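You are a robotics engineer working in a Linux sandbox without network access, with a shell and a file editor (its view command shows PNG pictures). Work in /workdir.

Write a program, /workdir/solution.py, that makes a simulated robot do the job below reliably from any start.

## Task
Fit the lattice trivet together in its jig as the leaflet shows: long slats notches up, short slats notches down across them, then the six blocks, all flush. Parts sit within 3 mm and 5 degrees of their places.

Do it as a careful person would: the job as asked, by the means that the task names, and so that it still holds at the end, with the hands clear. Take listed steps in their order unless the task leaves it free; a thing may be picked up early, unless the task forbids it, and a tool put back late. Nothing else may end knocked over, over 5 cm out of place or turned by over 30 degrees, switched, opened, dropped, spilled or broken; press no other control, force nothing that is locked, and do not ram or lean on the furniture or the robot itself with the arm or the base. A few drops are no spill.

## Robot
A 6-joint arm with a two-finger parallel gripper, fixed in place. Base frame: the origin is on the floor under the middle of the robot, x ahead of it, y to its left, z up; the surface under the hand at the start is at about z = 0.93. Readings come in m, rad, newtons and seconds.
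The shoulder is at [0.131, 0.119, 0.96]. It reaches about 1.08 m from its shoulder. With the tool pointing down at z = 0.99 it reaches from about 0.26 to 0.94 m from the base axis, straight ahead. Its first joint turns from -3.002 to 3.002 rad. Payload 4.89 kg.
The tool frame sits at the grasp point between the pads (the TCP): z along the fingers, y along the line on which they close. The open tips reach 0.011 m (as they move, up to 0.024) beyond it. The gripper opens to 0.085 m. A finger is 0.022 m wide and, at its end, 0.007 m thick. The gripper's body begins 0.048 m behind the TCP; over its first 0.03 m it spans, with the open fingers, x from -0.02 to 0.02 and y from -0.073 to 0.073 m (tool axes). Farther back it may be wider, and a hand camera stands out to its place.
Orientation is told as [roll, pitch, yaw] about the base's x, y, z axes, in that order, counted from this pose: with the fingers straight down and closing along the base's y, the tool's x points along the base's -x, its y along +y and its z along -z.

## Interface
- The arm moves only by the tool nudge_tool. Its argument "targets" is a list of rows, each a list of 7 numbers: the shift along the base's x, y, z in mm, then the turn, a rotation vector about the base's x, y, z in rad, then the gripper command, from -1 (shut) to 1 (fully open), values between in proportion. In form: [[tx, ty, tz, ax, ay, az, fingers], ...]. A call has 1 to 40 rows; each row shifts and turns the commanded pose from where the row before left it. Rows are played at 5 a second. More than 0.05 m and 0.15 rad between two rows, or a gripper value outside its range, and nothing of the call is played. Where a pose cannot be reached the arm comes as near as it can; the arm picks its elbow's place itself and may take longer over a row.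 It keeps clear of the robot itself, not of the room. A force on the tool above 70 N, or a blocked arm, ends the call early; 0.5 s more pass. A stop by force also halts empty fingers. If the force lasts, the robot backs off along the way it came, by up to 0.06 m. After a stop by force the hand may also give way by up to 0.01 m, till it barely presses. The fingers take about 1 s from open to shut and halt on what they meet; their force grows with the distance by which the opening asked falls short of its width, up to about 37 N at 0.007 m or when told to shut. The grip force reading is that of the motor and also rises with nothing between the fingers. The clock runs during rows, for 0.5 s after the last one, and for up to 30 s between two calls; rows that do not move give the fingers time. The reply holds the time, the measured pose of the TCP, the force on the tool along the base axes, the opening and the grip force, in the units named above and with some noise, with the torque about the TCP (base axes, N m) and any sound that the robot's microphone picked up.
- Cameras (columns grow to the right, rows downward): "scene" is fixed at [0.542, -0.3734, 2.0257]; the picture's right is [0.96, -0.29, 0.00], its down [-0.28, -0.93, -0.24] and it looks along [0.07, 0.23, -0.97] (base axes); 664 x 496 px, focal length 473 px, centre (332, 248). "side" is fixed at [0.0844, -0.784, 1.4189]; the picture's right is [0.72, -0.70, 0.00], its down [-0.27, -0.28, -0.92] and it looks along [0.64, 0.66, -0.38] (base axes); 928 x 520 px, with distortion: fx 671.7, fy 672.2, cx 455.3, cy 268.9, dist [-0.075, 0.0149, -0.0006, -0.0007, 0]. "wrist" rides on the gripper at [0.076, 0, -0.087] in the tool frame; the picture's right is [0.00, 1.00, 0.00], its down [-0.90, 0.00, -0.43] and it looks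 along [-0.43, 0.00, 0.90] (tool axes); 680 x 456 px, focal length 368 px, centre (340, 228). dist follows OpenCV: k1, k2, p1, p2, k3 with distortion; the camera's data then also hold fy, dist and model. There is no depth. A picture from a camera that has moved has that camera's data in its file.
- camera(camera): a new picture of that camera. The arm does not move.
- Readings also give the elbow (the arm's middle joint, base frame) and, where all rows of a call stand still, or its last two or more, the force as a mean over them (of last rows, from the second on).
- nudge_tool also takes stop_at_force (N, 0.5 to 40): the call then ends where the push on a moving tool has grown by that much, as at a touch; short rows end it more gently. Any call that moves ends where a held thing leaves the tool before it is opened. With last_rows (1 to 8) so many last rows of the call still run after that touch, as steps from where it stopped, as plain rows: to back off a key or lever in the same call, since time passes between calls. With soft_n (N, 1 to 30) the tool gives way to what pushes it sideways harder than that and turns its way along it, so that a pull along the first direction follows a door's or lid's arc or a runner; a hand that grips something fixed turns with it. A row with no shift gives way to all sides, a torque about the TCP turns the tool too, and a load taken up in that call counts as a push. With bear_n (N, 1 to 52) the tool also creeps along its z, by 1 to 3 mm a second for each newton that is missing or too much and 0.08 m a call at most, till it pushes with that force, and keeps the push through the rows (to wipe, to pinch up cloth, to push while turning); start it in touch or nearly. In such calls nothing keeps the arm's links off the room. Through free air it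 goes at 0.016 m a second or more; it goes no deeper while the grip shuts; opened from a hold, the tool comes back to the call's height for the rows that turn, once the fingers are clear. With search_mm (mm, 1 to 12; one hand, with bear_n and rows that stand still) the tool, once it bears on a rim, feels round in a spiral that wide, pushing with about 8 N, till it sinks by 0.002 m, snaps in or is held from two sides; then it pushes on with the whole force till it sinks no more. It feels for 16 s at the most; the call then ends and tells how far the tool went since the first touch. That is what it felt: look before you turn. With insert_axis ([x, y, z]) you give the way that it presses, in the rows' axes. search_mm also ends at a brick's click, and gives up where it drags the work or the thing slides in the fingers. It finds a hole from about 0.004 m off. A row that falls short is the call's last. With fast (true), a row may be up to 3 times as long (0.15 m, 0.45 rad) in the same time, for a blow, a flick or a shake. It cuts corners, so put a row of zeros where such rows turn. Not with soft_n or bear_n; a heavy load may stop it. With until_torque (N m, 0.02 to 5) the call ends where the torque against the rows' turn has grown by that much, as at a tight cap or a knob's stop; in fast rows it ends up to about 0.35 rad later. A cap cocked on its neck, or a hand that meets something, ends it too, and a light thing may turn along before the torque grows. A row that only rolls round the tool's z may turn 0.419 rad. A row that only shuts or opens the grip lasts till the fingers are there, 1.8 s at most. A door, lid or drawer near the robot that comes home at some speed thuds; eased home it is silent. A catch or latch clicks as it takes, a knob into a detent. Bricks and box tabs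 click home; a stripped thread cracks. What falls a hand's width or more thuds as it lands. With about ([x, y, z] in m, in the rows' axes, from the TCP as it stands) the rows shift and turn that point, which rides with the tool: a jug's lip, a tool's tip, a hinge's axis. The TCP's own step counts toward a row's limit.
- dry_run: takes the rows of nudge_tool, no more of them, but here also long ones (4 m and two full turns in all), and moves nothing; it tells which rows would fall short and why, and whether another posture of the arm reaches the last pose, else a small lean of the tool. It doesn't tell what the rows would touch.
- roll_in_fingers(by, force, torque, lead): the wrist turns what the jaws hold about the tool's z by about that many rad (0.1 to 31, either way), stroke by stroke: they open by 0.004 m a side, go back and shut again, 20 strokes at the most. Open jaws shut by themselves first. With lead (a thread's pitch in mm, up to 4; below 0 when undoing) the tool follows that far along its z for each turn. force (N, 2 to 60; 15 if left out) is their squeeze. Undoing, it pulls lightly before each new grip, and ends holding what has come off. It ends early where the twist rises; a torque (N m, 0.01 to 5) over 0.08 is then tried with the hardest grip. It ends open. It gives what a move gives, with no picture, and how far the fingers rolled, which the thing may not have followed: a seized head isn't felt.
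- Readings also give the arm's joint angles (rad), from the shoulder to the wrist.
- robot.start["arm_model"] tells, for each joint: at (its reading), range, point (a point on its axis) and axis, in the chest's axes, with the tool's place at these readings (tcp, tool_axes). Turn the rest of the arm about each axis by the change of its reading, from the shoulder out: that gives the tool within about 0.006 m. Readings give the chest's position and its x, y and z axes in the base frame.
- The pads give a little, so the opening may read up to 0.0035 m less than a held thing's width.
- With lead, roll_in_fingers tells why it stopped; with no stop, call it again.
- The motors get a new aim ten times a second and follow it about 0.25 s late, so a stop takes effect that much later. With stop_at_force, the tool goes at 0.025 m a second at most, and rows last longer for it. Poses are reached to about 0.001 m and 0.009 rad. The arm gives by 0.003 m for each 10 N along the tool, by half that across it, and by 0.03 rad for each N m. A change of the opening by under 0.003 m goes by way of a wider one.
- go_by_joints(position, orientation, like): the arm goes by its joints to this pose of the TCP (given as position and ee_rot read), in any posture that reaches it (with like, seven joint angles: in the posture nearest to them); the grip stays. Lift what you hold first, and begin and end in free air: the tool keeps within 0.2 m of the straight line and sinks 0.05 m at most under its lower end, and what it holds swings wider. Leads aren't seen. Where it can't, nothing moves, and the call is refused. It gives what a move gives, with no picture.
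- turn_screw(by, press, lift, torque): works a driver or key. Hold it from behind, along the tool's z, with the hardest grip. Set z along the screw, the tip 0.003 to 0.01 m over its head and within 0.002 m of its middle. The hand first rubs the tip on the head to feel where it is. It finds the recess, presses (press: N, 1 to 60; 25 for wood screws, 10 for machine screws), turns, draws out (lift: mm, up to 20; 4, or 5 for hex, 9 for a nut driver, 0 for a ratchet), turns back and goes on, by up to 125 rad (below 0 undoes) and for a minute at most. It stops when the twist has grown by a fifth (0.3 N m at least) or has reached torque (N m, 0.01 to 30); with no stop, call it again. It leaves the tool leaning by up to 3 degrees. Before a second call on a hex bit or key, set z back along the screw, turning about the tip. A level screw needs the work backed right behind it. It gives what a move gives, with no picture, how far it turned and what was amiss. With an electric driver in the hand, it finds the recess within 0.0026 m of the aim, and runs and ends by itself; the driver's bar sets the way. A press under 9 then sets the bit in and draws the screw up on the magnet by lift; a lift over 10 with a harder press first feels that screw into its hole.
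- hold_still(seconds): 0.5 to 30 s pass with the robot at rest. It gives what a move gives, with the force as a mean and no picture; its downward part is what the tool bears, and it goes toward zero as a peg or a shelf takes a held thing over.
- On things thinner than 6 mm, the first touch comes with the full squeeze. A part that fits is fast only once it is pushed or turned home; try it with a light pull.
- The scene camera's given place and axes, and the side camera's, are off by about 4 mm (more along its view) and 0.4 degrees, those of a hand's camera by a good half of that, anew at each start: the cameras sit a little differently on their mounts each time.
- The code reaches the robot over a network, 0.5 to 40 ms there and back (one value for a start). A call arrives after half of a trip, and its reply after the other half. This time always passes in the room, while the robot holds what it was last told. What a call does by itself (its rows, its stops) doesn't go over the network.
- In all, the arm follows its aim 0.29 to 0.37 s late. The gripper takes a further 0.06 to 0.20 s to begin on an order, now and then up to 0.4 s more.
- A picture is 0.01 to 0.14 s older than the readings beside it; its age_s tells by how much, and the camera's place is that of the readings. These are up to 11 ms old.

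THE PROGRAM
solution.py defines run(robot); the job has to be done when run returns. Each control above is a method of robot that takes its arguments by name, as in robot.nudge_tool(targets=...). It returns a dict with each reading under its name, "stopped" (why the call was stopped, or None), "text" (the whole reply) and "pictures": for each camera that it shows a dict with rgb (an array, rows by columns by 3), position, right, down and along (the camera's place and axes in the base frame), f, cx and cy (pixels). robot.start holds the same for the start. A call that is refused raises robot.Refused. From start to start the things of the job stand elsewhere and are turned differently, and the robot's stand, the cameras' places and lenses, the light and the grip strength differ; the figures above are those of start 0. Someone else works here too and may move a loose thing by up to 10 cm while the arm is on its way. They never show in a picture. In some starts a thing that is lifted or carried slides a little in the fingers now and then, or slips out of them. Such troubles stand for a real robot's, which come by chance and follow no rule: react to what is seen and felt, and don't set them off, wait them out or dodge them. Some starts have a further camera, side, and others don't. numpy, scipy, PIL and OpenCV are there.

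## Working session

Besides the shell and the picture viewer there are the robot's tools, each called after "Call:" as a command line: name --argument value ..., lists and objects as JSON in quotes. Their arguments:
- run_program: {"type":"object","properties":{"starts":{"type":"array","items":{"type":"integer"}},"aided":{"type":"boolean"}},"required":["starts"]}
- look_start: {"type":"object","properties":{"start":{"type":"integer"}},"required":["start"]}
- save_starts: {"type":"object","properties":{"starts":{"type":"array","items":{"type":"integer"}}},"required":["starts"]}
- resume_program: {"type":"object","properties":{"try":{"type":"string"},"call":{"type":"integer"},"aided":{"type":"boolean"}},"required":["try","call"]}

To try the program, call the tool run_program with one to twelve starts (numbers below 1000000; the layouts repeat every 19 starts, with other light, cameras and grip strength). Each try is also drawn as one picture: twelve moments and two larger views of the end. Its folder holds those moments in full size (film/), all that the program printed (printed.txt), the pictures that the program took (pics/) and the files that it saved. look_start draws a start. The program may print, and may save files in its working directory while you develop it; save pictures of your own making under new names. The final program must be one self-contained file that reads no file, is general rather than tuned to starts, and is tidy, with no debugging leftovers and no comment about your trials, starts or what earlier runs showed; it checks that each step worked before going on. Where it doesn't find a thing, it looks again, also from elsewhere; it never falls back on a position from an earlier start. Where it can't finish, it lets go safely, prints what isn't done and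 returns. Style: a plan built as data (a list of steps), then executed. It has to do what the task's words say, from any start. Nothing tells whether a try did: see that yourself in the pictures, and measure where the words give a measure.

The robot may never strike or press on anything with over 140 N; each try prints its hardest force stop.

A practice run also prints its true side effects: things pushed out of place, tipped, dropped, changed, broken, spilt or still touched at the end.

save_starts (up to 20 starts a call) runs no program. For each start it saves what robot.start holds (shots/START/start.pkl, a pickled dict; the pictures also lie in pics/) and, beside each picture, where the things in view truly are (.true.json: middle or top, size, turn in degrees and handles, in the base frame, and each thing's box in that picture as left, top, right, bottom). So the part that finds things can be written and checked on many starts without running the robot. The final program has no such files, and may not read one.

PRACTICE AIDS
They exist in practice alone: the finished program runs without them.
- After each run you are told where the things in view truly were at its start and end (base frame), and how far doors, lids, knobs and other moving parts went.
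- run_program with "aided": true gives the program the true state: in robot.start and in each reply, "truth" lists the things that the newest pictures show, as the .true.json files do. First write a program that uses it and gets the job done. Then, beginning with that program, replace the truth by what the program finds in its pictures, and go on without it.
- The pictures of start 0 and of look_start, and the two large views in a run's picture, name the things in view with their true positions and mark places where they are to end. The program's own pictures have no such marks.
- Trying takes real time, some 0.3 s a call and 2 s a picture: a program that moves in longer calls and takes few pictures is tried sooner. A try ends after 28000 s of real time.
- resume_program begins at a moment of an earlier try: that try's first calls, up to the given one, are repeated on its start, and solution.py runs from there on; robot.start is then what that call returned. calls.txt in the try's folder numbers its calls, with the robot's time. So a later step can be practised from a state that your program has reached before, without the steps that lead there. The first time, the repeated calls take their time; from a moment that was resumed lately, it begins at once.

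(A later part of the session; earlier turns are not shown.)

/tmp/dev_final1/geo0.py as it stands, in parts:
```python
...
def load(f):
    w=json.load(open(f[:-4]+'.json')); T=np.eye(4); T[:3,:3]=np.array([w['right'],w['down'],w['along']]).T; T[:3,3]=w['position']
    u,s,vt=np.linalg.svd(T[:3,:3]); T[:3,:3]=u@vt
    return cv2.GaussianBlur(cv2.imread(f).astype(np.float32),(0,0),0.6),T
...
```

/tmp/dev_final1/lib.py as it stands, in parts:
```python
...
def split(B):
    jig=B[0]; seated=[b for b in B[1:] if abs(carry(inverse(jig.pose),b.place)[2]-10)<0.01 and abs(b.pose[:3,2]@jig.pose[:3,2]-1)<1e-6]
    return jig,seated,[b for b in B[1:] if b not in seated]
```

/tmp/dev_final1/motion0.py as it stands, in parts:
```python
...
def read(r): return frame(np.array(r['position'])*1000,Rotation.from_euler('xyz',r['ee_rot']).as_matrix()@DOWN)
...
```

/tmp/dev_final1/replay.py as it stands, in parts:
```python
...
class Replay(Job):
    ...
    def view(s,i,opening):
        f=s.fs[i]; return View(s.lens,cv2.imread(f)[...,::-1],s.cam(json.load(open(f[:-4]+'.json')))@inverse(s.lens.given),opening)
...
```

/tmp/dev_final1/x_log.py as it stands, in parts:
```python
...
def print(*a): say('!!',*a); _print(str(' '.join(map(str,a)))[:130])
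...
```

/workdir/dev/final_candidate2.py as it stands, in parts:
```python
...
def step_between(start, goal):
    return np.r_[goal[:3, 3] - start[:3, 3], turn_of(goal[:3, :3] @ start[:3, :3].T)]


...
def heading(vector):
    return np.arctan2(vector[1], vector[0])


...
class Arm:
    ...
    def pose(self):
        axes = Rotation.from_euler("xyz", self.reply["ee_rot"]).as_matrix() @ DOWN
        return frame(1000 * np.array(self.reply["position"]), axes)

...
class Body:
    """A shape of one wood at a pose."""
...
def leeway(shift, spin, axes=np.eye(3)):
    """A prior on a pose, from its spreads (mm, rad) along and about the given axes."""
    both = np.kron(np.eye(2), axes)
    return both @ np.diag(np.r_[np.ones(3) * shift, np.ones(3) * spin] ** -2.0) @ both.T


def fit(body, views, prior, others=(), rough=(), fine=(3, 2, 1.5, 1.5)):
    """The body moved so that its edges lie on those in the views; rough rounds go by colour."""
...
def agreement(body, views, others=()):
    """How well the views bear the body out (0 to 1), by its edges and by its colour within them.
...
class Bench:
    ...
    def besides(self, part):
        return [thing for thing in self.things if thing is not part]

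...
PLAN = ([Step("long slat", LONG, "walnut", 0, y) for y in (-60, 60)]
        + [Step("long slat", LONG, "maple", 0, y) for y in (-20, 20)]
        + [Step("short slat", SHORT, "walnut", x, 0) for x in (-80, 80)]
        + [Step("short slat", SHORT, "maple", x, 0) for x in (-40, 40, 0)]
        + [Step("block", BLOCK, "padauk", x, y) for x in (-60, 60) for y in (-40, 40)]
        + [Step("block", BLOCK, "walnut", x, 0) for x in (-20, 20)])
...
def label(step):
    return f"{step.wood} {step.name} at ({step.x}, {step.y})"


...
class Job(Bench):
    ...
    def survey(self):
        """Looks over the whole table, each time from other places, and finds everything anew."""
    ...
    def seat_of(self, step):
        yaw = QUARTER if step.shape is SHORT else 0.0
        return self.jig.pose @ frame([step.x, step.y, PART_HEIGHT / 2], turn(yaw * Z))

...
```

View /workdir/runs/021_start24704/film.png

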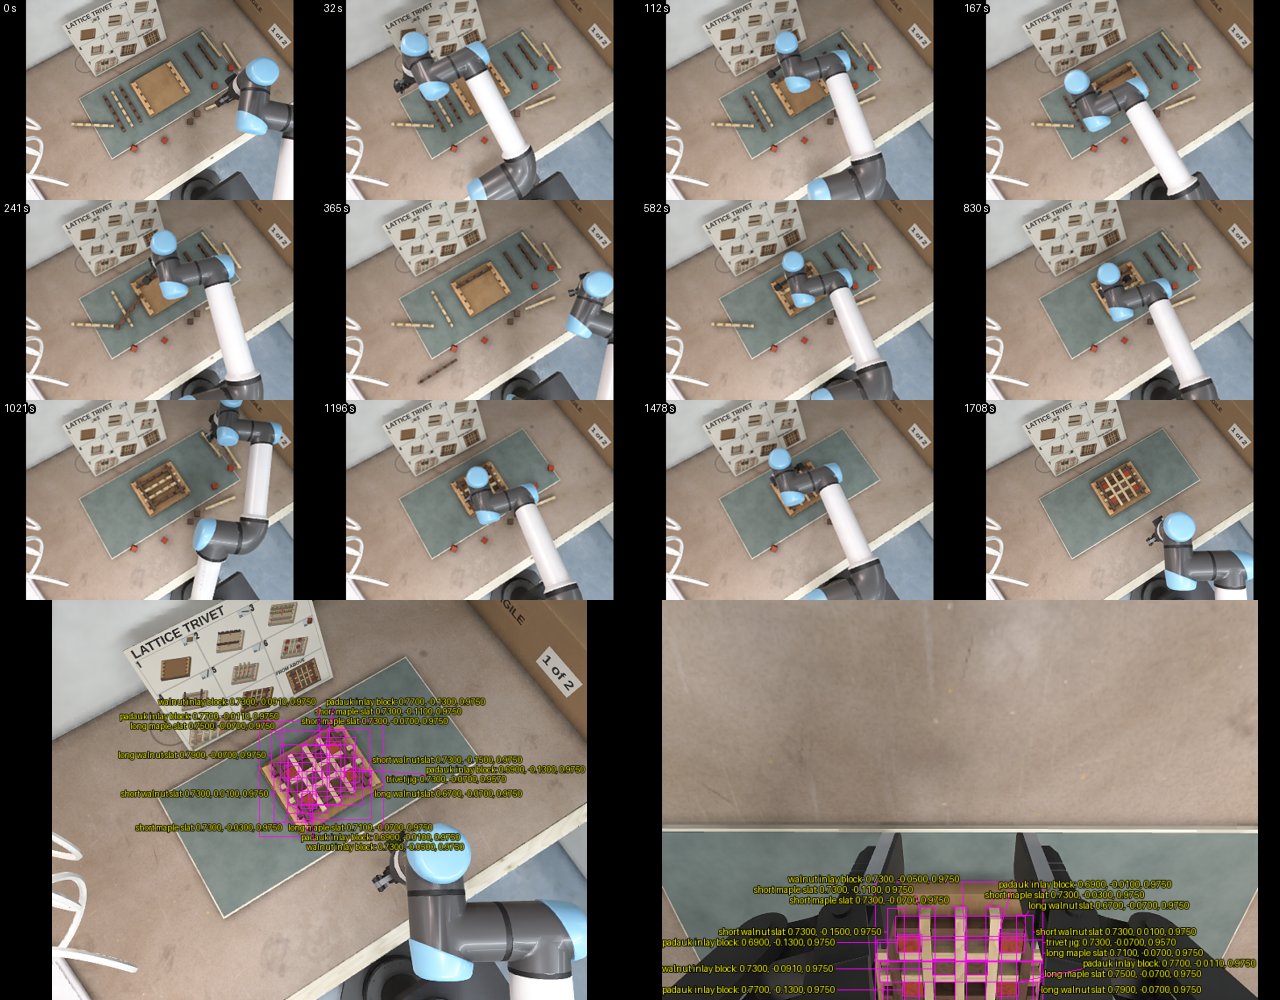

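```bash
cd /workdir && ls runs/021_start24704 && ls dev && ls runs/021_start24704/pics | head -5 && ls runs/021_start24704/pics | wc -l
```

```text
calls.txt
film
film.png
pics
printed.txt
solution.py
build.sh
collect.py
common.py
ed.py
final_candidate.py
final_candidate2.py
geo0.py
lib.py
motion0.py
p1_geometry.py
p2_arm.py
p3_fit.py
p4_find.py
p5_plan.py
p6_job.py
replay.py
room.py
sheet.py
t_c.py
t_c2.py
t_cal.py
t_col.py
t_d.py
t_dim.py
t_dim2.py
t_false.py
t_find.py
t_fing.py
t_mat.py
t_plan.py
t_r.py
t_r1.py
t_r2.py
t_rand.py
t_rand2.py
t_seat.py
t_stat.py
t_stat2.py
t_v.py
t_worlds.py
x_collect.py
x_drop.py
x_exp1.py
x_log.py
000_scene.json
000_scene.png
000_side.json
000_side.png
000_wrist.json
342
```

View /workdir/runs/022_start32315/film.png

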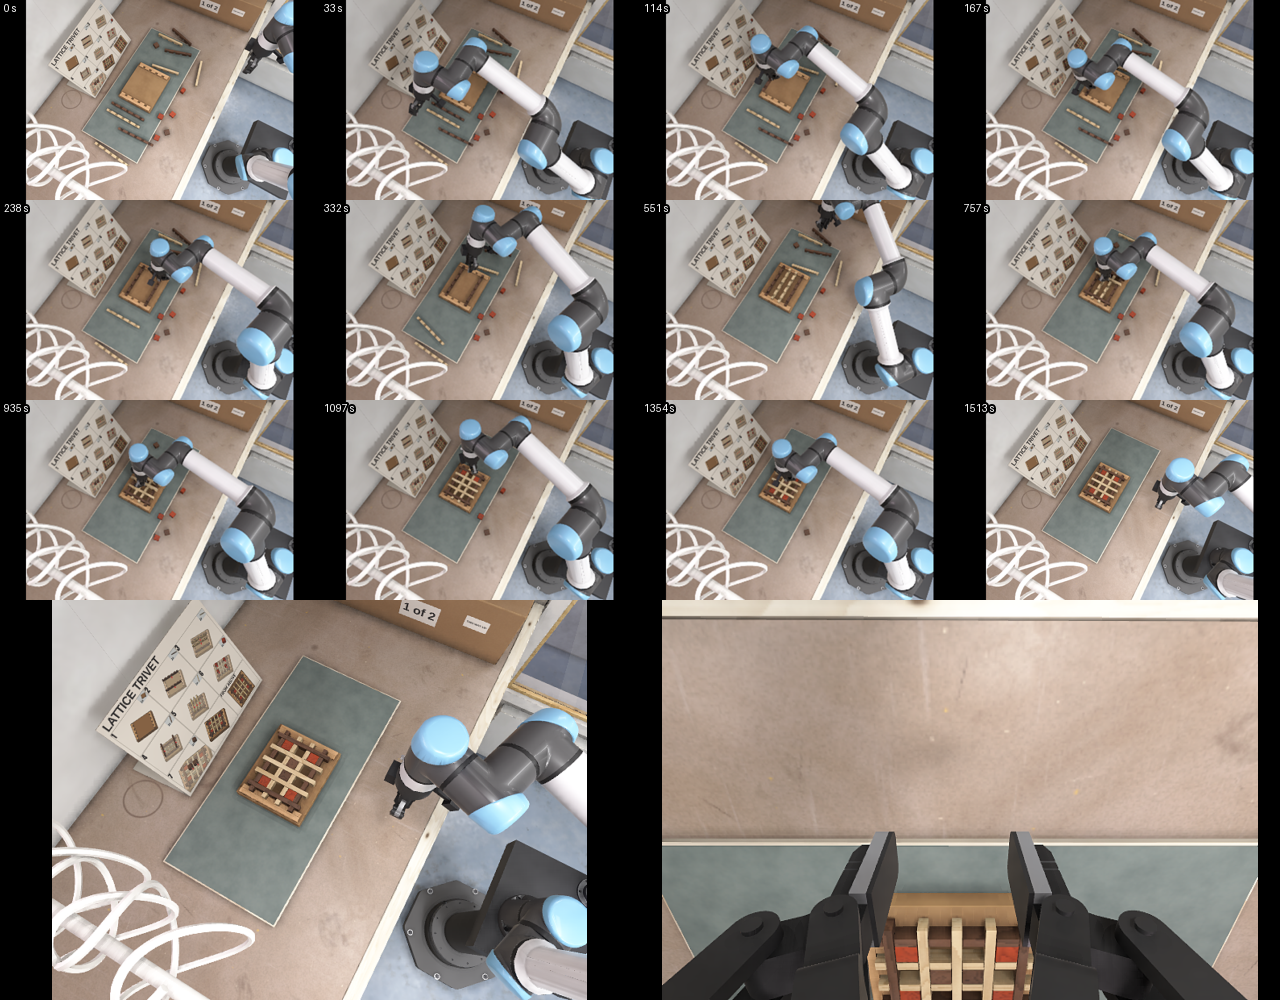

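```bash
cd /workdir && ls runs/022_start32315/film; ls runs/022_start32315/pics | tail -8; tail -12 runs/022_start32315/calls.txt | cut -c1-220; grep -n "def " solution.py | sed -n 1,200p
```

```text
00_0s.png
01_33s.png
02_114s.png
03_167s.png
04_238s.png
05_332s.png
06_551s.png
07_757s.png
08_935s.png
09_1097s.png
10_1354s.png
11_1513s.png
785_wrist.json
785_wrist.png
787_wrist.json
787_wrist.png
795_wrist.json
795_wrist.png
797_wrist.json
797_wrist.png
738 1487.9 s nudge_tool
739 1487.9 s camera
740 1489.4 s nudge_tool
741 1495.0 s nudge_tool
742 1497.7 s nudge_tool
743 1499.0 s nudge_tool
744 1500.5 s nudge_tool
745 1501.9 s nudge_tool
746 1505.0 s nudge_tool
747 1506.7 s nudge_tool
748 1508.5 s nudge_tool
749 1512.8 s nudge_tool
21:def turn(vector):
25:def turn_of(matrix):
29:def frame(place=(0, 0, 0), axes=np.eye(3)):
35:def inverse(pose):
39:def carry(pose, points):
43:def shifted(pose, by):
47:def stepped(pose, step):
52:def step_between(start, goal):
56:def unit(vectors):
60:def heading(vector):
64:def angle_between(a, b):
70:def box_edges(box, bevel=lambda a, b: 0.0):
90:    def __init__(self, boxes, edges, spacing):
108:def slat_shape(length, notches, side):
128:def jig_shape():
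145:def plain_shape(size, bevel, spacing):
167:def tool_pose(place, yaw=0.0, lean=(0.0, 0.0)):
172:def yaw_and_lean(pose):
178:def tip_depth(opening):
183:def finger_boxes(opening):
195:def hand_shape(opening):
205:    def __init__(self, robot):
219:    def pose(self):
224:    def opening(self):
227:    def wrist(self, pose):
238:    def spare_reach(self, pose):
241:    def leant(self, pose, pivot=None, axis=None):
252:    def line(self, start, goal, step):
260:    def play(self, poses, **options):
280:    def check(stopped):
284:    def go(self, *goals, step=35.0, **options):
291:    def settle(self, goal, lever=15.0):
300:    def feel(self, shift, force, step=1.2):
306:    def set_opening(self, width):
319:def tint_of(rgb):
326:    def __init__(self, shape, wood, pose):
329:    def at(self, pose):
333:    def place(self):
337:    def corners(self):
341:def gap(body, others, far):
353:def clear(body, obstacles, margin):
360:    def __init__(self, picture, tool):
368:def sample(image, pixels):
377:    def __init__(self, lens, rgb, tool, opening):
385:    def camera(self):
389:    def woods(self):
397:    def project(self, points):
401:    def blank(self, image, boxes, pose):
407:    def shows(self, pixels):
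412:def hidden(points, eye, bodies, slack):
432:def visible_edges(body, view, others=()):
451:def profiles(image, edges, offsets):
458:def edge_offsets(view, edges, reach, wood=None):
479:def edge_terms(body, view, others, reach, wood=None):
493:def robust_step(slopes, offsets, weights, scale, prior, drift):
503:def leeway(shift, spin, axes=np.eye(3)):
509:def fit(body, views, prior, others=(), rough=(), fine=(3, 2, 1.5, 1.5)):
520:def agreement(body, views, others=()):
540:def top_colour(body, views, others):
552:def calibrate(lens, bodies, views, reaches, grounds=()):
578:def level_grid(centre, half, step):
584:def chart(views, woods, grid, known=()):
601:def rectangles(image, grid, size, count, yaws, margin=10.0):
623:def mat_in_scene(picture):
637:def mat_tint(mat, views):
646:def fit_mat(mat, views, others):
653:def attitudes(shape):
669:def merit(body, views, others):
675:def best_fit(guesses, views, others, prior, keep=3):
683:def facing_views(views, body):
693:def identify(body, views, others):
710:def coincide(body, other):
717:def rivalled(mark, body, views, others):
725:def proposals(shape, wood, count, views, grids, known):
741:def search(shape, wood, count, views, grids, known, grounds, least=LIKELY):
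748:    def is_new(body):
776:def hand_at(tool, opening):
780:def squared_up(axes, limit=np.pi):
788:def tidied(part):
796:def grip_at(shape, tip, approach, closing):
803:def seating_grips(shape):
813:def tooth_grips(shape):
825:def shifting_grips(shape):
842:def aims_of(shape, axes):
852:def turnings(shape, axes, aims):
862:def off_ground(shape, axes, grip):
868:def next_grips(shape, axes):
880:def symmetries(shape):
887:    def __init__(self, arm):
892:    def things(self):
896:    def grounds(self):
900:    def besides(self, part):
903:    def around(self, part):
906:    def over_mat(self, points, margin):
909:    def on_jig(self, points):
912:    def awkwardness(self, tool):
916:    def workable(self, tool):
925:    def take_with(self, part, grip, slack, margin):
938:    def seating_take(self, parts, margin):
947:    def free_spots(self, part):
958:    def resting_pose(self, take, held, axes):
978:    def shifting_take(self, part, margin):
994:    def pinned(self, part):
999:    def plan_take(self, wanted):
1036:def label(step):
1040:def suits(part, step):
1047:    def __init__(self, robot):
1056:    def travel(self, goal):
1063:        def raised(pose):
1069:    def look(self):
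1078:    def look_at(self, place, distance, yaw=0.0, roll=0.0, pitch=0.0):
1085:    def find_mat(self):
1097:    def grid(self, height, step):
1100:    def survey(self):
1125:    def find_jig(self, views, yaw):
1142:    def jig_in_place(self, views, covers=()):
1153:    def move_jig(self, pose):
1158:    def find_parts(self, views):
1168:    def inspect(self, take):
1184:    def pick_up(self, take):
1209:    def holding(self):
1212:    def check_grip(self):
1216:    def measure_held(self, view):
1233:    def let_go(self, opening, way):
1240:    def set_down(self, axes):
1256:    def seat_of(self, step):
1260:    def goal_of(self, step):
1265:    def lower(self, step, aside):
1274:        def height():
1291:    def seat(self, step):
1304:    def press(self, step, force):
1325:    def in_seat(self, body, views, others):
1336:    def confirm(self, step):
1355:    def advance(self, step):
1372:    def free_hand(self):
1379:    def review(self):
1390:    def work(self):
1415:    def withdraw(self):
1428:def run(robot):
```

```bash
cd /workdir && ls runs/022_start32315/pics | grep png | tail -16; grep camera runs/022_start32315/calls.txt | tail -14; sed -n 1,40p dev/replay.py; sed -n 1040,1433p solution.py
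```

```text
710_wrist.png
723_wrist.png
725_wrist.png
740_wrist.png
742_wrist.png
752_wrist.png
764_wrist.png
766_wrist.png
777_wrist.png
779_wrist.png
781_wrist.png
783_wrist.png
785_wrist.png
787_wrist.png
795_wrist.png
797_wrist.png
669 1346.4 s camera
683 1377.5 s camera
685 1379.5 s camera
695 1399.5 s camera
707 1421.2 s camera
709 1425.1 s camera
719 1450.0 s camera
721 1453.1 s camera
723 1455.5 s camera
725 1458.8 s camera
727 1461.5 s camera
729 1465.4 s camera
737 1484.0 s camera
739 1487.9 s camera
# replays surveys of a run made without the log build
exec(open('/workdir/dev/lib.py').read())
class FakeArm: pass
class Replay(Job):
    def __init__(s,run):
        Bench.__init__(s,FakeArm()); d=f'/workdir/runs/{run}'
        s.fs=sorted(glob.glob(d+'/pics/*_wrist.png'),key=lambda f:int(f.split('/')[-1].split('_')[0]))
        j=json.load(open(s.fs[0][:-4]+'.json')); cam=s.cam(j)
        mount=frame([76,0,-87],np.array([[0,1,0],[-0.903,0,-0.4295],[-0.4295,0,0.903]]).T)
        s.lens=Lens(j,cam@inverse(mount)); s.fs=s.fs[1:]
        p=json.load(open(d+'/pics/000_scene.json')); p['rgb']=cv2.imread(d+'/pics/000_scene.png')[...,::-1]
        s.mat=mat_in_scene(p); s.take=None; s.begun=set(); s.calibrated=False; s.surveys=0; s.i=0; s.opening=85
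    @staticmethod
    def cam(j): return frame(1000*np.array(j['position']),Rotation.from_matrix(np.array([j['right'],j['down'],j['along']]).T).as_matrix())
    def view(s,i,opening):
        f=s.fs[i]; return View(s.lens,cv2.imread(f)[...,::-1],s.cam(json.load(open(f[:-4]+'.json')))@inverse(s.lens.given),opening)
    def look_at(s,*a):
        s.i+=1; return s.view(s.i-1,s.opening)
    def again(s,i,n,opening=45):
        s.i,s.opening=i,opening; s.seated={st:Body(st.shape,st.wood,s.seat_of(st)) for st in PLAN[:n]}; s.survey()
def suits(part, step):
    return part.shape is step.shape and part.wood == step.wood


class Job(Bench):
    """Looks, takes and seats the parts."""

    def __init__(self, robot):
        super().__init__(Arm(robot))
        self.robot, self.lens = robot, Lens(robot.start["pictures"]["wrist"], self.arm.pose)
        self.take = self.held = None            # what is in the hand, and its pose in the tool's frame
        self.begun = set()                      # steps whose part may have got into its seat
        self.calibrated, self.surveys = False, 0

    # ---- going and looking

    def travel(self, goal):
        """Goes up, over everything on the table, and down to the goal."""
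        ceiling = 25 + max(body.corners[:, 2].max() for body in self.things + [self.mat])
        load = np.vstack(hand_shape(round(self.arm.opening)).probes[::7])
        if self.take:
            load = np.vstack([load, carry(self.held, self.take.part.shape.corners)])

        def raised(pose):
            return shifted(pose, max(0.0, ceiling - carry(pose, load)[:, 2].min()) * Z)

        start = raised(self.arm.aim)
        self.arm.go(start, *map(raised, self.arm.line(start, raised(goal), 34.0)), goal)

    def look(self):
        """A wrist picture. What is in the hand is measured anew and then left out of the picture."""
        picture = self.robot.camera(camera="wrist")["pictures"]["wrist"]
        view = View(self.lens, picture["rgb"], self.arm.pose, self.arm.opening)
        if self.take:
            self.measure_held(view)
            view.blank(view.free, self.take.part.shape.boxes, view.tool @ self.held)
        return view

    def look_at(self, place, distance, yaw=0.0, roll=0.0, pitch=0.0):
        """A picture from that far, with the place in its upper half, clear of the fingers."""
        axes = tool_pose(place, yaw, (roll, pitch))[:3, :3]
        spot = carry(self.lens.mount, distance * unit(np.array([0.0, -0.2, 1.0])))
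        self.travel(self.arm.leant(frame(place - axes @ spot, axes), place))
        return self.look()

    def find_mat(self):
        """Finds the mat with the fixed camera; if it fails, again with the arm out of the way."""
        picture, home = self.robot.start["pictures"]["scene"], self.arm.aim
        for side in (-200, 200, None):
            self.mat = mat_in_scene(picture)
            if self.mat:
                return
            if side:
                self.arm.go(tool_pose([400, side, home[2, 3]]))
                picture = self.robot.camera(camera="scene")["pictures"]["scene"]
        raise Trouble("the mat was not found")

    def grid(self, height, step):
        return level_grid(self.mat.place + [-100, -50, MAT_HEIGHT / 2 + height], 640, step)

    def survey(self):
        """Looks over the whole table, each time from other places, and finds everything anew."""
        if self.mat is None:
            self.find_mat()
        change = (0, 1, -1)[self.surveys % 3]
        self.surveys += 1
        views = [self.look_at(self.mat.place + [x - 30 * abs(change), y - 30 * abs(change), 0], 340,
                              0.3 * change, y / 1000) for x, y in SURVEY]
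        if not self.calibrated:
            self.lens.mat_tint = mat_tint(self.mat, views)
        views += self.find_jig(views, 0.15 * change)
        if not self.calibrated:
            self.mat = fit_mat(self.mat, views, [self.jig])
        self.find_parts(views)
        present = {step: body for step, body in self.seated.items()
                   if self.in_seat(body, facing_views(views, body), self.besides(body))}
        if len(present) < len(self.seated):
            self.seated = present
            self.find_parts(views)
        if not self.calibrated:
            calibrate(self.lens, self.things, views, (3, 3, 2, 2, 1.5, 1.5), self.grounds)
            self.mat, self.calibrated = fit_mat(self.mat, views, self.things), True
            self.move_jig(frame(self.jig.place, squared_up(self.jig.pose[:3, :3], 0.015)))
        self.loose = [tidied(part) for part in self.loose]

    def find_jig(self, views, yaw):
        """Finds the jig in the views, then looks at it from all round. Returns these close views."""
        if self.jig is None or not self.jig_in_place(views):
            found = search(JIG, "jig", 1, views, [self.grid(20, 4.0)], [], [], 0.25)
            if not found:
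                raise Trouble("the jig was not found")
            if self.jig is None:
                self.jig = found[0]
            poses = [found[0].pose @ flip for flip in symmetries(JIG)]
            self.move_jig(max(poses, key=lambda pose: pose[:3, 0] @ self.jig.pose[:3, 0]))
        close = [self.look_at(self.jig.place, 270, look[0] + yaw, *look[1:]) for look in JIG_LOOKS]
        if not self.calibrated:
            calibrate(self.lens, [self.jig], views + close, (10, 8, 6, 4, 3, 2, 1.5))
        if not self.jig_in_place(close):
            raise Trouble("the jig was not where it had been seen")
        return close

    def jig_in_place(self, views, covers=()):
        """Whether the views show the jig where it was. A small, well seen shift is taken over."""
        others, prior = [*self.seated.values(), *covers], leeway([4, 4, 0.2], [0.001, 0.001, 0.03])
        jig = fit(self.jig, views, prior, others, fine=(6, 4, 3, 2, 1.5))
        shift = np.linalg.norm(jig.corners - self.jig.corners, axis=1).max()
        mark = agreement(jig, views, others)
        if shift > 0.8 and mark > 0.56 and len(views) > 1:
            self.move_jig(jig.pose)
            return True
        return shift < 2.0 and mark > 0.4

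    def move_jig(self, pose):
        move = pose @ inverse(self.jig.pose)
        self.jig = self.jig.at(pose)
        self.seated = {step: body.at(move @ body.pose) for step, body in self.seated.items()}

    def find_parts(self, views):
        """Finds the parts still to go in, the larger first: a piece of one looks like a smaller."""
        self.loose = []
        wanted = Counter((step.shape, step.wood) for step in PLAN if step not in self.seated)
        grids = [self.grid(5, 3.0)] + [level_grid(self.jig.place + z * Z, 260, 3.0) for z in (12, 30)]
        for (shape, wood), count in wanted.items():
            self.loose += search(shape, wood, count, views, grids, self.things, self.grounds)

    # ---- taking a part and setting it down

    def inspect(self, take):
        """Looks at the part from two places, the last just before the grip. Returns it as seen."""
        self.arm.set_opening(take.opening)
        before, part = take.tool @ frame(-55 * Z), take.part
        aside = take.tool[:3, 1] * np.sign((self.mat.place - 300 * X - part.place) @ take.tool[:3, 1])
        views = []
        for pose in (shifted(before, 50 * Z + 90 * aside), before):
            self.travel(pose)
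            views.append(self.look())
        others = self.around(part)
        mark, seen = identify(part, views, others)
        if mark < LIKELY or agreement(seen, views[1:], others) < 0.3:
            raise Trouble("the part is no longer where it was seen")
        self.loose[self.loose.index(part)] = seen = tidied(seen)
        return seen

    def pick_up(self, take):
        """Grips the part, checks its width between the fingers, and lifts it."""
        arm, way = self.arm, take.tool[:3, 2]
        before = shifted(take.tool, -55 * way)
        if np.linalg.norm(step_between(arm.aim, before) * np.repeat([1, 100], 3)) > 15:
            self.travel(before)
        arm.set_opening(take.opening)
        arm.settle(shifted(take.tool, -24 * way), 0.0)
        if arm.feel(take.tool[:3, 3] - arm.pose[:3, 3], 5.0, 2.5):
            arm.feel(-40 * way, 10.0, 5.0)
            raise Trouble("the fingers met something on their way to the part")
        arm.set_opening(0)
        if abs(arm.opening - take.grip.width) > 3.5:
            found = arm.opening
            arm.set_opening(max(take.opening, found + 6))
            arm.feel(-40 * way, 10.0, 5.0)
            raise Trouble(f"the fingers closed to {found:.0f} mm instead of {take.grip.width:.0f} mm")
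        planned = inverse(take.grip.pose)
        offset = step_between(planned, inverse(arm.pose) @ take.part.pose)
        self.take, self.held = take, stepped(planned, offset * [1, 0, 1, 0, 1, 0])
        self.loose.remove(take.part)
        if arm.feel(20 * Z, 8.0, 4.0):
            raise Trouble("the part did not come up with the fingers")

    @property
    def holding(self):
        return self.take is not None and self.arm.opening > self.take.grip.width - 4

    def check_grip(self):
        if not self.holding:
            raise Trouble("the fingers are empty")

    def measure_held(self, view):
        """Finds how the part sits in the fingers; it may have slid or swung between the pads."""
        self.check_grip()
        part, tool = self.take.part, view.tool
        prior = leeway([6, 0.3, 6], [0.005, 0.15, 0.005], tool[:3, :3])
        body = fit(part.at(tool @ self.held), [view], prior, fine=(5, 3, 2, 1.5, 1.5))
        best = (agreement(body, [view]), body)
        if best[0] < SURE:
            pads = frame((tip_depth(self.arm.opening) - 5) * Z)
            slips = [pads @ frame([x, 0, z], turn(pitch * Y)) @ inverse(pads)
                     for x, z, pitch in product((0, -6, 6), (0, 5), (0, -0.1, 0.1, -0.25, 0.25))]
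            other = best_fit([part.at(tool @ slip @ self.held) for slip in slips], [view], (), prior)
            best = other if other[0] > best[0] + 0.04 else best
        if best[0] > 0.3:
            self.held = inverse(tool) @ best[1].pose
        return best[0]

    def let_go(self, opening, way):
        """Opens the fingers and draws them back against that way."""
        self.take = None
        self.arm.set_opening(opening)
        self.arm.go(shifted(self.arm.aim, -12 * way), step=3.0)
        self.arm.go(shifted(self.arm.aim, -30 * way), step=10.0)

    def set_down(self, axes):
        """Sets the held part down with those axes at some yaw; lacking a place, back as it lay."""
        take, pose = self.take, self.resting_pose(self.take, self.held, axes)
        pose = take.part.pose if pose is None else pose
        self.travel(shifted(pose @ inverse(self.held), 40 * Z))
        self.look()
        tool = pose @ inverse(self.held)
        self.arm.settle(shifted(tool, 28 * Z), 0.0)
        self.loose.append(take.part.at(pose))
        if self.arm.feel(-22 * Z, 4.0, 3.0):
            raise Trouble("the part met something on its way down")
        self.arm.feel((tool[2, 3] - 3 - self.arm.pose[2, 3]) * Z, 2.5, 0.8)
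        self.let_go(take.opening, self.arm.pose[:3, 2])

    # ---- seating a part

    def seat_of(self, step):
        yaw = QUARTER if step.shape is SHORT else 0.0
        return self.jig.pose @ frame([step.x, step.y, PART_HEIGHT / 2], turn(yaw * Z))

    def goal_of(self, step):
        """The held part's pose in its seat, in the one of its like turns that suits the arm best."""
        return min((self.seat_of(step) @ flip for flip in symmetries(step.shape)),
                   key=lambda pose: self.awkwardness(pose @ inverse(self.held)))

    def lower(self, step, aside):
        """Lowers the held part into its seat as far as the fingers have room. Returns whether it did."""
        arm, shape, up = self.arm, step.shape, self.jig.pose[:3, 2]
        top = MOUTHS[shape][0] + 2.5
        high = shifted(self.goal_of(step), aside + top * up)
        tool = arm.leant(high @ inverse(self.held), carry(high, WAIST[shape] * Z),
                         None if shape is BLOCK else high[:3, 0])
        home = shifted(tool, -top * up)

        def height():
            return (arm.pose - home)[:3, 3] @ up

        lowest = next((z for z in np.arange(0.0, top, 1.0) if clear(
            hand_at(shifted(home, z * up), self.take.grip.width + 8), self.things, 1.0)), top)
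        arm.go(shifted(home, 45 * up), step=10.0)
        levels = np.maximum([z + 2.5 for z in MOUTHS[shape]] + [0.0], lowest)
        for start, end in zip(levels, levels[1:]):
            arm.settle(shifted(home, start * up), shape.size[0] / 2)
            for force in (4.0, 8.0, 8.0):
                if height() > end + 1.8:
                    arm.feel((end - height()) * up, force)
            self.check_grip()
            if height() > end + 2.0:
                return False
        return True

    def seat(self, step):
        """Carries the held part to its seat and puts it in, trying a little aside where it catches."""
        self.begun.add(step)
        self.travel(shifted(self.goal_of(step) @ inverse(self.held), 70 * Z))
        if not self.jig_in_place([self.look()]):
            raise Trouble("the jig is no longer where it was seen")
        for x, y in ((0, 0), (0, 0), (0.8, 0), (-0.8, 0), (0, 0.8), (0, -0.8)):
            if self.lower(step, self.jig.pose[:3, :3] @ [x, y, 0]):
                return self.let_go(self.take.grip.width + 8, -Z)
            self.arm.go(shifted(self.arm.aim, 30 * Z), step=5.0)
            self.look()
        raise Trouble("the part did not go into its seat")

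    def press(self, step, force):
        """Presses the part home with the shut fingers. Returns how far off flush they came to rest.

        Where the jig juts out over the mat it would tip, so there they only touch the part.
        """
        seat, reach, misses = self.seat_of(step), max(0.0, step.shape.size[0] / 2 - 40), []
        yaw = (heading(seat[:3, 0]) + QUARTER) % np.pi - QUARTER
        self.arm.set_opening(0)
        for x in sorted({-reach, reach}):
            spot = carry(seat, np.array([x, 0, PART_HEIGHT / 2]))
            tool = self.arm.leant(tool_pose(spot + tip_depth(0) * Z, yaw), spot)
            self.travel(shifted(tool, 35 * Z))
            if not self.arm.feel(-21 * Z, 4.0, 3.0):
                self.arm.settle(shifted(tool, 14 * Z), 0.0)
                firm = self.over_mat(np.array([spot, self.jig.place]), 6.0)
                depth, *touch = (4.0, force, 2.0) if firm else (0.0, 1.2, 0.8)
                self.arm.feel((tool[2, 3] - depth - self.arm.pose[2, 3]) * Z, *touch)
            misses.append(abs(self.arm.pose[2, 3] - tool[2, 3]))
            self.arm.go(shifted(self.arm.aim, 20 * Z), step=8.0)
        return max(misses)

    def in_seat(self, body, views, others):
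        """Whether the views show the part's wood in its seat, and not the part lying there otherwise."""
        if top_colour(body, views, others) < PRESENT:
            return False
        mark = agreement(body, views, others)
        if 2.5 * mark > 1:
            return True
        better, seen = identify(body, views, others + self.grounds)
        astray = tidied(seen).pose[2, 2] < 0.9 or np.linalg.norm(seen.place - body.place) > 8
        return not (astray and better > max(LIKELY, 2.5 * mark))

    def confirm(self, step):
        """Whether the part is seen in its seat and, pressed home, is felt to be flush."""
        self.seated.pop(step, None)
        body = Body(step.shape, step.wood, self.seat_of(step))
        ahead = heading(body.place) + 0.15 * (self.surveys % 3 - 1)
        side = np.copysign(0.7, yaw_and_lean(self.arm.aim)[0] - ahead)
        views = [self.look_at(body.place, 235, ahead + yaw) for yaw in (side, -side)]
        if not self.jig_in_place(views, [body]):
            raise Trouble("the jig is no longer where it was seen")
        body = body.at(self.seat_of(step))
        if (not self.in_seat(body, views, [self.jig, *self.seated.values()])
                or all(self.press(step, force) > 2.2 for force in (8.0, 20.0))):
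            return False
        self.seated[step] = body
        self.loose = [part for part in self.loose if not coincide(part, body)]
        return True

    # ---- carrying out the plan

    def advance(self, step):
        """Takes a part for the step and seats it or, if it lies badly, sets it down better.

        What lies loose on the jig is in the way and is taken first.
        """
        if step in self.begun and self.confirm(step):
            return
        parts = [part for part in self.loose if self.on_jig(part.corners).any()]
        parts = parts or [part for part in self.loose if suits(part, step)]
        take, axes = self.plan_take([self.inspect(self.plan_take(parts)[0])])
        self.pick_up(take)
        if axes is not None or not suits(take.part, step):
            return self.set_down(np.eye(3) if axes is None else axes)
        self.seat(step)
        if not self.confirm(step):
            raise Trouble("the part is not flush in its seat")

    def free_hand(self):
        """Sets down what the fingers still hold, as it lay, and opens them."""
        if self.holding:
            self.set_down(squared_up(self.take.part.pose[:3, :3]))
        self.take = None
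        self.arm.set_opening(max(self.arm.opening, 45))

    def review(self):
        """Looks at the whole trivet once more, and again closely at any part in doubt."""
        views = [self.look_at(self.jig.place, 250, *look) for look in JIG_LOOKS[1:5]]
        for step in PLAN:
            body = self.seated[step]
            others = self.besides(body)
            seen = fit(body, views, leeway([0.25, 0.25, 3], 0.02), others, fine=(5, 4, 3, 2, 1.5))
            sure = agreement(seen, views, others) > LIKELY and abs(seen.corners - body.corners).max() < 2
            if not sure and not self.confirm(step):
                raise Trouble(f"the {label(step)} is no longer flush in its seat")

    def work(self):
        """Goes through the plan and returns whether it got to its end.

        After any trouble it frees the hand and looks at everything anew.
        """
        attempts, stale = Counter(), True
        while True:
            step = next((step for step in PLAN if step not in self.seated), None)
            attempts[step] += 1
            if attempts[step] > ATTEMPTS:
                return False
            try:
                if stale:
                    self.free_hand()
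                    self.survey()
                    stale = False
                elif step:
                    self.advance(step)
                else:
                    self.review()
                    return True
            except (Trouble, self.robot.Refused) as trouble:
                print(f"{label(step) if step else 'last look'}: {trouble}")
                stale = True

    def withdraw(self):
        """Sets down anything still held and takes the hand away from the work."""
        for _ in range(4):
            try:
                self.free_hand()
                if self.mat:
                    x, y, z = self.mat.place
                    self.travel(tool_pose([max(x - 300, 450), y, z + 230]))
                return
            except (Trouble, self.robot.Refused) as trouble:
                print(f"withdrawing: {trouble}")


def run(robot):
    job = Job(robot)
    done = job.work()
    job.withdraw()
    missing = [label(step) for step in PLAN if step not in job.seated] or ["the last look"]
    print("The trivet is complete." if done else "Not done: " + "; ".join(missing))
```

```bash
cd /workdir && cat > dev/t_endcheck.py <<'EOF'
import sys
exec(open('/workdir/dev/replay.py').read())
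r=Replay(sys.argv[1]); r.survey()
print('jig',np.round(r.jig.place,1),np.degrees(heading(r.jig.pose[:3,0])).round(1))
n=len(r.fs)
views=[r.view(i,0) for i in range(n-6,n-2)]
r.loose=[]
r.seated={st:Body(st.shape,st.wood,r.seat_of(st)) for st in PLAN}
for st,b in r.seated.items():
    o=r.besides(b)
    s=fit(b,views,leeway([3,3,3],0.05),o,fine=(5,4,3,2,1.5))
    d=step_between(b.pose,s.pose)
    print(label(st).ljust(32),np.round(d[:3],1),np.round(np.degrees(np.linalg.norm(d[3:])),1),'agree',round(agreement(s,views,o),2))
ims=[cv2.imread(r.fs[i]) for i in range(n-6,n-2)]
cv2.imwrite('/workdir/end_32315.png',np.vstack([np.hstack(ims[:2]),np.hstack(ims[2:])]))
EOF
python dev/t_endcheck.py 022_start32315
```

```text
jig [828.3 -19.4 963.5] 90.1
walnut long slat at (0, -60)     [ 0.1  0.7 -0.1] 0.9 agree 0.63
walnut long slat at (0, 60)      [-0.1  0.9  0.3] 0.5 agree 0.59
maple long slat at (0, -20)      [ 0.4  0.3 -0. ] 0.8 agree 0.64
maple long slat at (0, 20)       [0.4 0.8 0.1] 3.1 agree 0.64
walnut short slat at (-80, 0)    [ 0.3 -0.2 -0.2] 0.4 agree 0.74
walnut short slat at (80, 0)     [-0.1  0.3  0.2] 0.3 agree 0.67
maple short slat at (-40, 0)     [ 0.1  1.1 -0.1] 3.5 agree 0.7
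maple short slat at (40, 0)      [0.  0.2 0.3] 0.9 agree 0.54
maple short slat at (0, 0)       [ 0.1  0.2 -0. ] 1.5 agree 0.75
padauk block at (-60, -40)       [-0.8  0.3  0.4] 0.6 agree 0.77
padauk block at (-60, 40)        [0.5 0.9 0.9] 1.1 agree 0.83
padauk block at (60, -40)        [-0.2  0.1 -0.2] 0.3 agree 0.63
padauk block at (60, 40)         [ 0.1 -0.3  1.4] 0.5 agree 0.74
walnut block at (-20, 0)         [0.2 0.6 1.9] 1.1 agree 0.78
walnut block at (20, 0)          [0.4 0.3 1.4] 1.4 agree 0.72
```

View /workdir/end_32315.png

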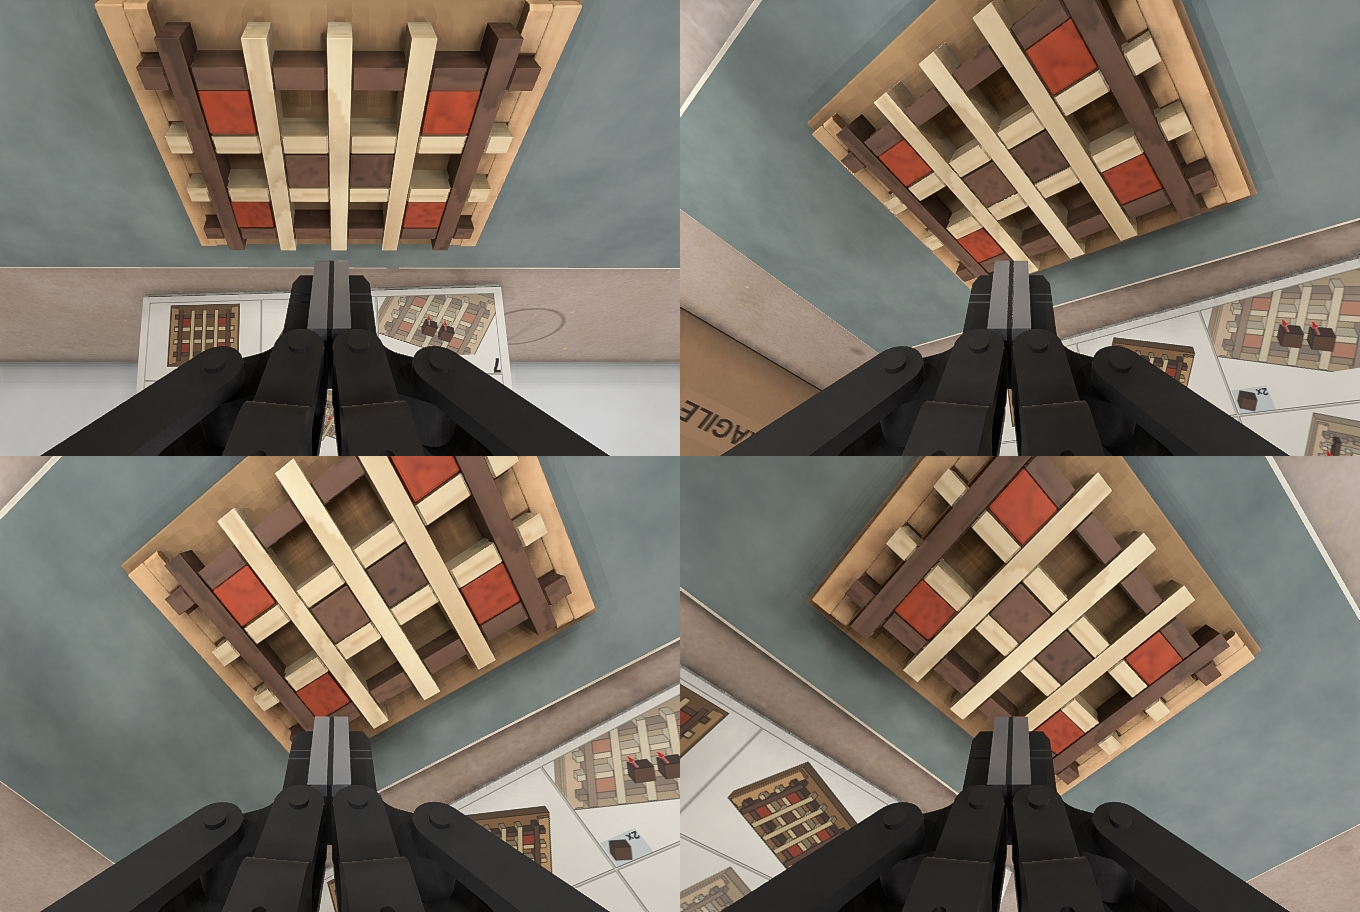

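```bash
cd /workdir && for d in runs/02[012]_*; do cmp -s $d/solution.py solution.py || echo DIFFERENT $d; grep -v "trivet is complete" $d/printed.txt | sed "s|^|$(basename $d): |" | cut -c1-150; done; grep -l "trivet is complete" runs/02[012]_*/printed.txt | wc -l
cat > dev/t_miss.py <<'EOF'
import sys,glob,json,cv2,numpy as np
rows=[]
for run in sys.argv[1:]:
    fs=sorted(glob.glob(f'/workdir/runs/{run}/pics/*_wrist.png'),key=lambda f:int(f.split('/')[-1].split('_')[0]))[1:]
    P=np.array([json.load(open(f[:-4]+'.json'))['position'] for f in fs])
    high=P[:,2]>P[0,2]-0.04
    starts=[i for i in range(5,len(fs)-6) if high[i:i+6].all() and not high[i-1]]
    print(run,[(i,fs[i].split('/')[-1]) for i in starts])
EOF
python dev/t_miss.py 020_start17111 020_start20917 021_start23753 021_start24704 022_start32315; grep -n "^SURVEY" -A2 solution.py
```

```text
020_start15202: maple short slat at (0, 0): the arm was stopped on its way: stopped in row 17: the held thing left the tool; the commanded pose is now
020_start17111: maple long slat at (0, 20): the fingers closed to 0 mm instead of 12 mm
020_start18064: maple long slat at (0, 20): the part is no longer where it was seen
020_start20917: maple long slat at (0, 20): the fingers closed to 0 mm instead of 12 mm
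021_start22801: maple short slat at (40, 0): the arm was stopped on its way: stopped in row 13: the held thing left the tool; the commanded pose is no
021_start23753: padauk block at (-60, -40): the fingers closed to 0 mm instead of 27 mm
021_start24704: walnut long slat at (0, 60): the arm was stopped on its way: stopped in row 10: the held thing left the tool; the commanded pose is no
021_start24704: walnut long slat at (0, 60): the fingers closed to 0 mm instead of 12 mm
021_start24704: maple long slat at (0, 20): the arm was stopped on its way: stopped in row 17: the held thing left the tool; the commanded pose is now
021_start26607: maple short slat at (40, 0): the arm was stopped on its way: stopped in row 1: the held thing left the tool; the commanded pose is now
021_start27558: padauk block at (-60, -40): the part is no longer where it was seen
022_start28509: walnut long slat at (0, -60): the part is no longer where it was seen
022_start29460: padauk block at (60, -40): the arm was stopped on its way: stopped in row 8: the held thing left the tool; the commanded pose is now t
022_start30412: maple long slat at (0, 20): no way to take the part was found
022_start30412: walnut short slat at (80, 0): the arm was stopped on its way: stopped in row 9: the held thing left the tool; the commanded pose is no
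022_start32315: maple long slat at (0, -20): the fingers closed to 0 mm instead of 12 mm
022_start33266: padauk block at (60, 40): the part is no longer where it was seen
19
020_start17111 [(36, '230_wrist.png')]
020_start20917 [(38, '224_wrist.png')]
021_start23753 [(65, '481_wrist.png')]
021_start24704 [(25, '112_wrist.png'), (52, '205_wrist.png'), (84, '364_wrist.png')]
022_start32315 [(30, '171_wrist.png')]
1030:SURVEY = [(x, y) for k, x in enumerate((-230, -60, 100)) for y in (-380, -140, 100, 320)[::(-1) ** k]]
1031-JIG_LOOKS = [(1.5, 0, 0), (0.6, 0.3, -0.1), (0, 0, 0.15), (0, 0, -0.4), (-0.6, -0.3, -0.1), (-1.5, 0, 0)]
1032-PRESENT = 0.6                   # the share of a seat that shows its part's colour when the part is there
```

```bash
cd /workdir && cat > dev/t_miss2.py <<'EOF'
import glob,json,cv2,numpy as np
cases=[('020_start17111',36),('020_start20917',38),('021_start23753',65),('021_start24704',52),('022_start32315',30)]
rows=[]
def proj(j,p):
    d=np.array(p)-j['position']; z=d@j['along']
    return j['cx']+j['f']*(d@j['right'])/z, j['cy']+j['f']*(d@j['down'])/z
def ortho(f,c,half=0.2,n=330,z=0.955):
    j=json.load(open(f[:-4]+'.json')); im=cv2.imread(f)
    s=np.linspace(half,-half,n); Xg,Yg=np.meshgrid(s,s,indexing='ij')
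    P=np.stack([c[0]+Xg,c[1]+Yg,np.full_like(Xg,z)],-1)
    u,v=proj(j,P)
    return cv2.remap(im,u.astype('f4'),v.astype('f4'),cv2.INTER_LINEAR)
for run,i in cases:
    fs=sorted(glob.glob(f'/workdir/runs/{run}/pics/*_wrist.png'),key=lambda f:int(f.split('/')[-1].split('_')[0]))[1:]
    j=json.load(open(fs[i-1][:-4]+'.json'))
    o=np.array(j['position']); a=np.array(j['along']); c=o+a*(0.955-o[2])/a[2]
    def score(f):
        u,v=proj(json.load(open(f[:-4]+'.json')),c); return np.hypot(u-340,(v-130)*1.5)
    after=sorted(fs[i:i+12],key=score)[:2]
    row=np.hstack([ortho(f,c) for f in (fs[i-2],fs[i-1],*after)])
    for k in range(4): cv2.drawMarker(row,(165+330*k,165),(255,0,255),cv2.MARKER_CROSS,12,1)
    cv2.putText(row,run+' before | before | after | after',(4,14),0,0.45,(0,255,255),1)
    rows.append(row)
cv2.imwrite('/workdir/misses.png',np.vstack(rows))
EOF
python dev/t_miss2.py
```

```text
(no output)
```

View /workdir/misses.png

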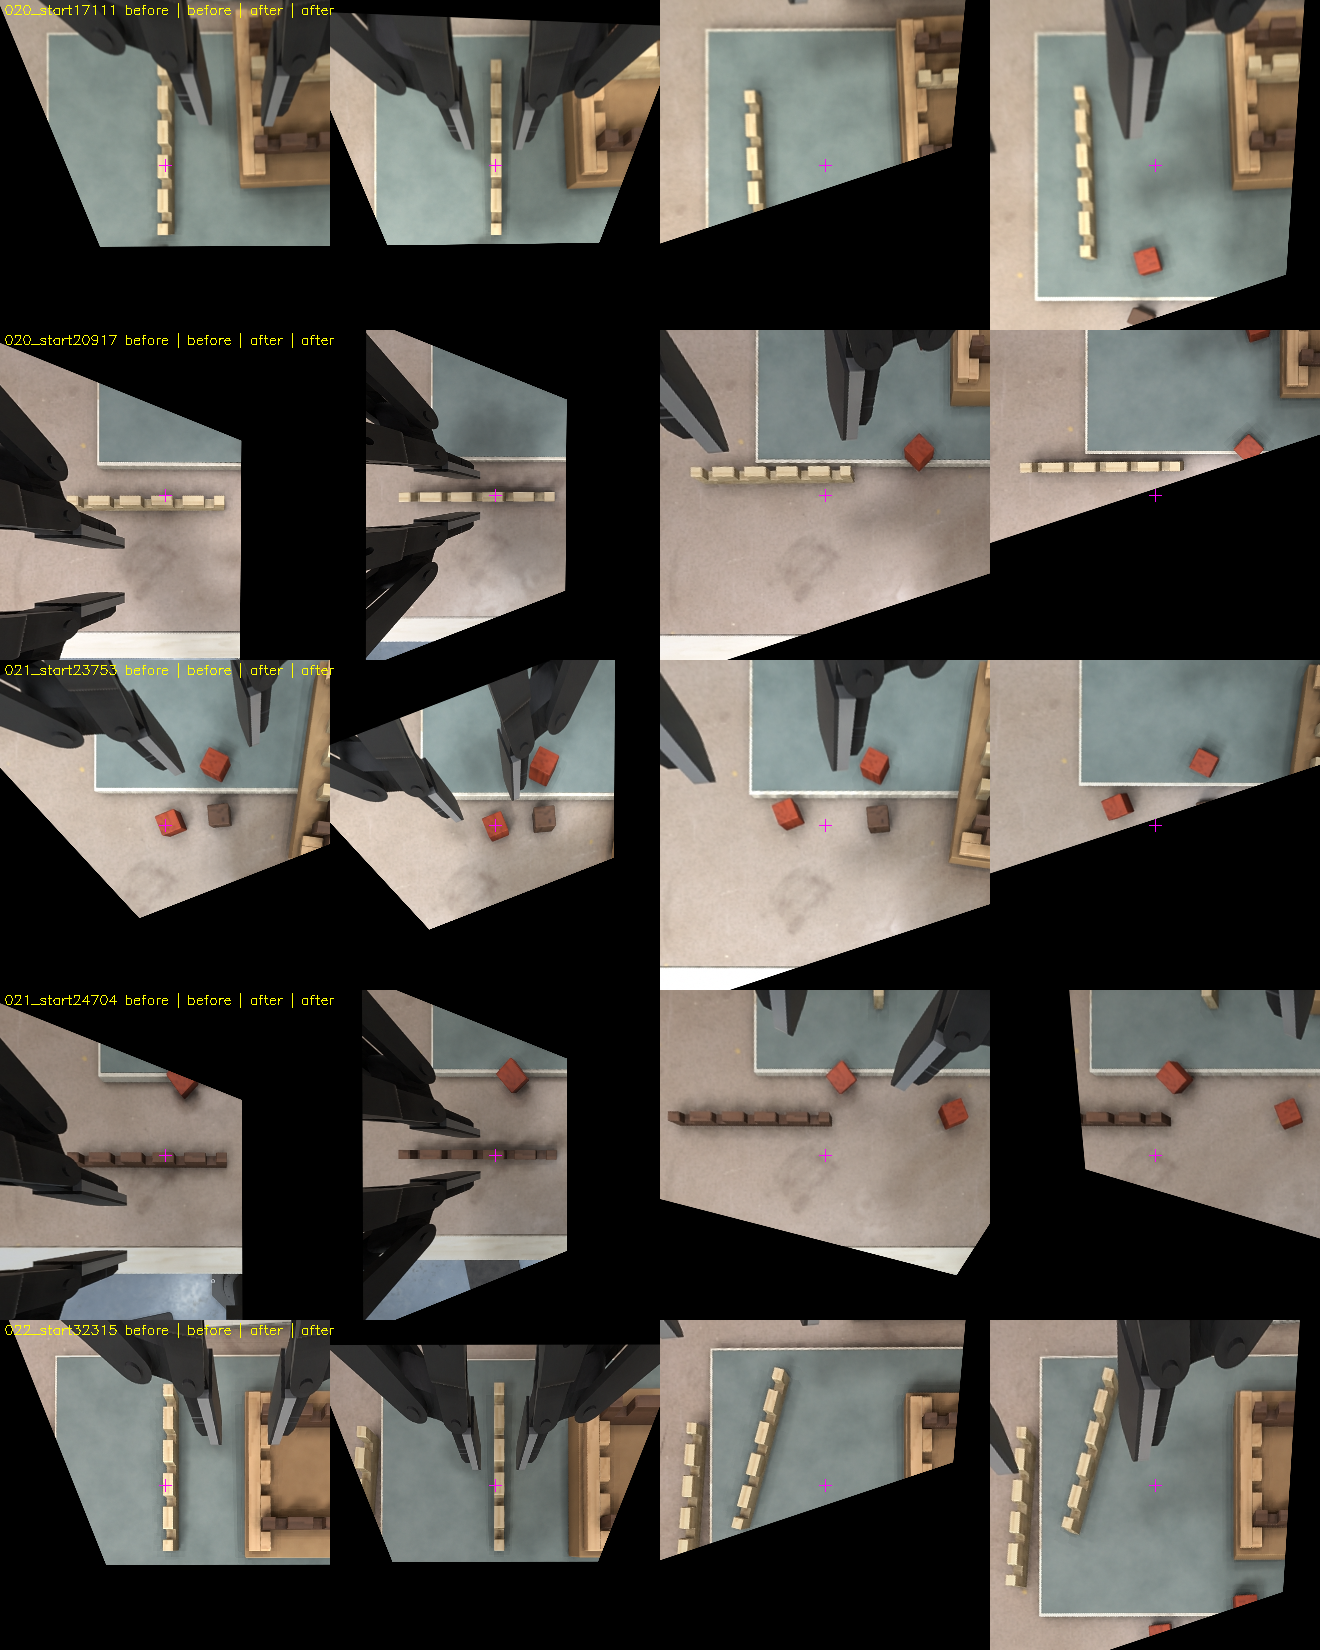

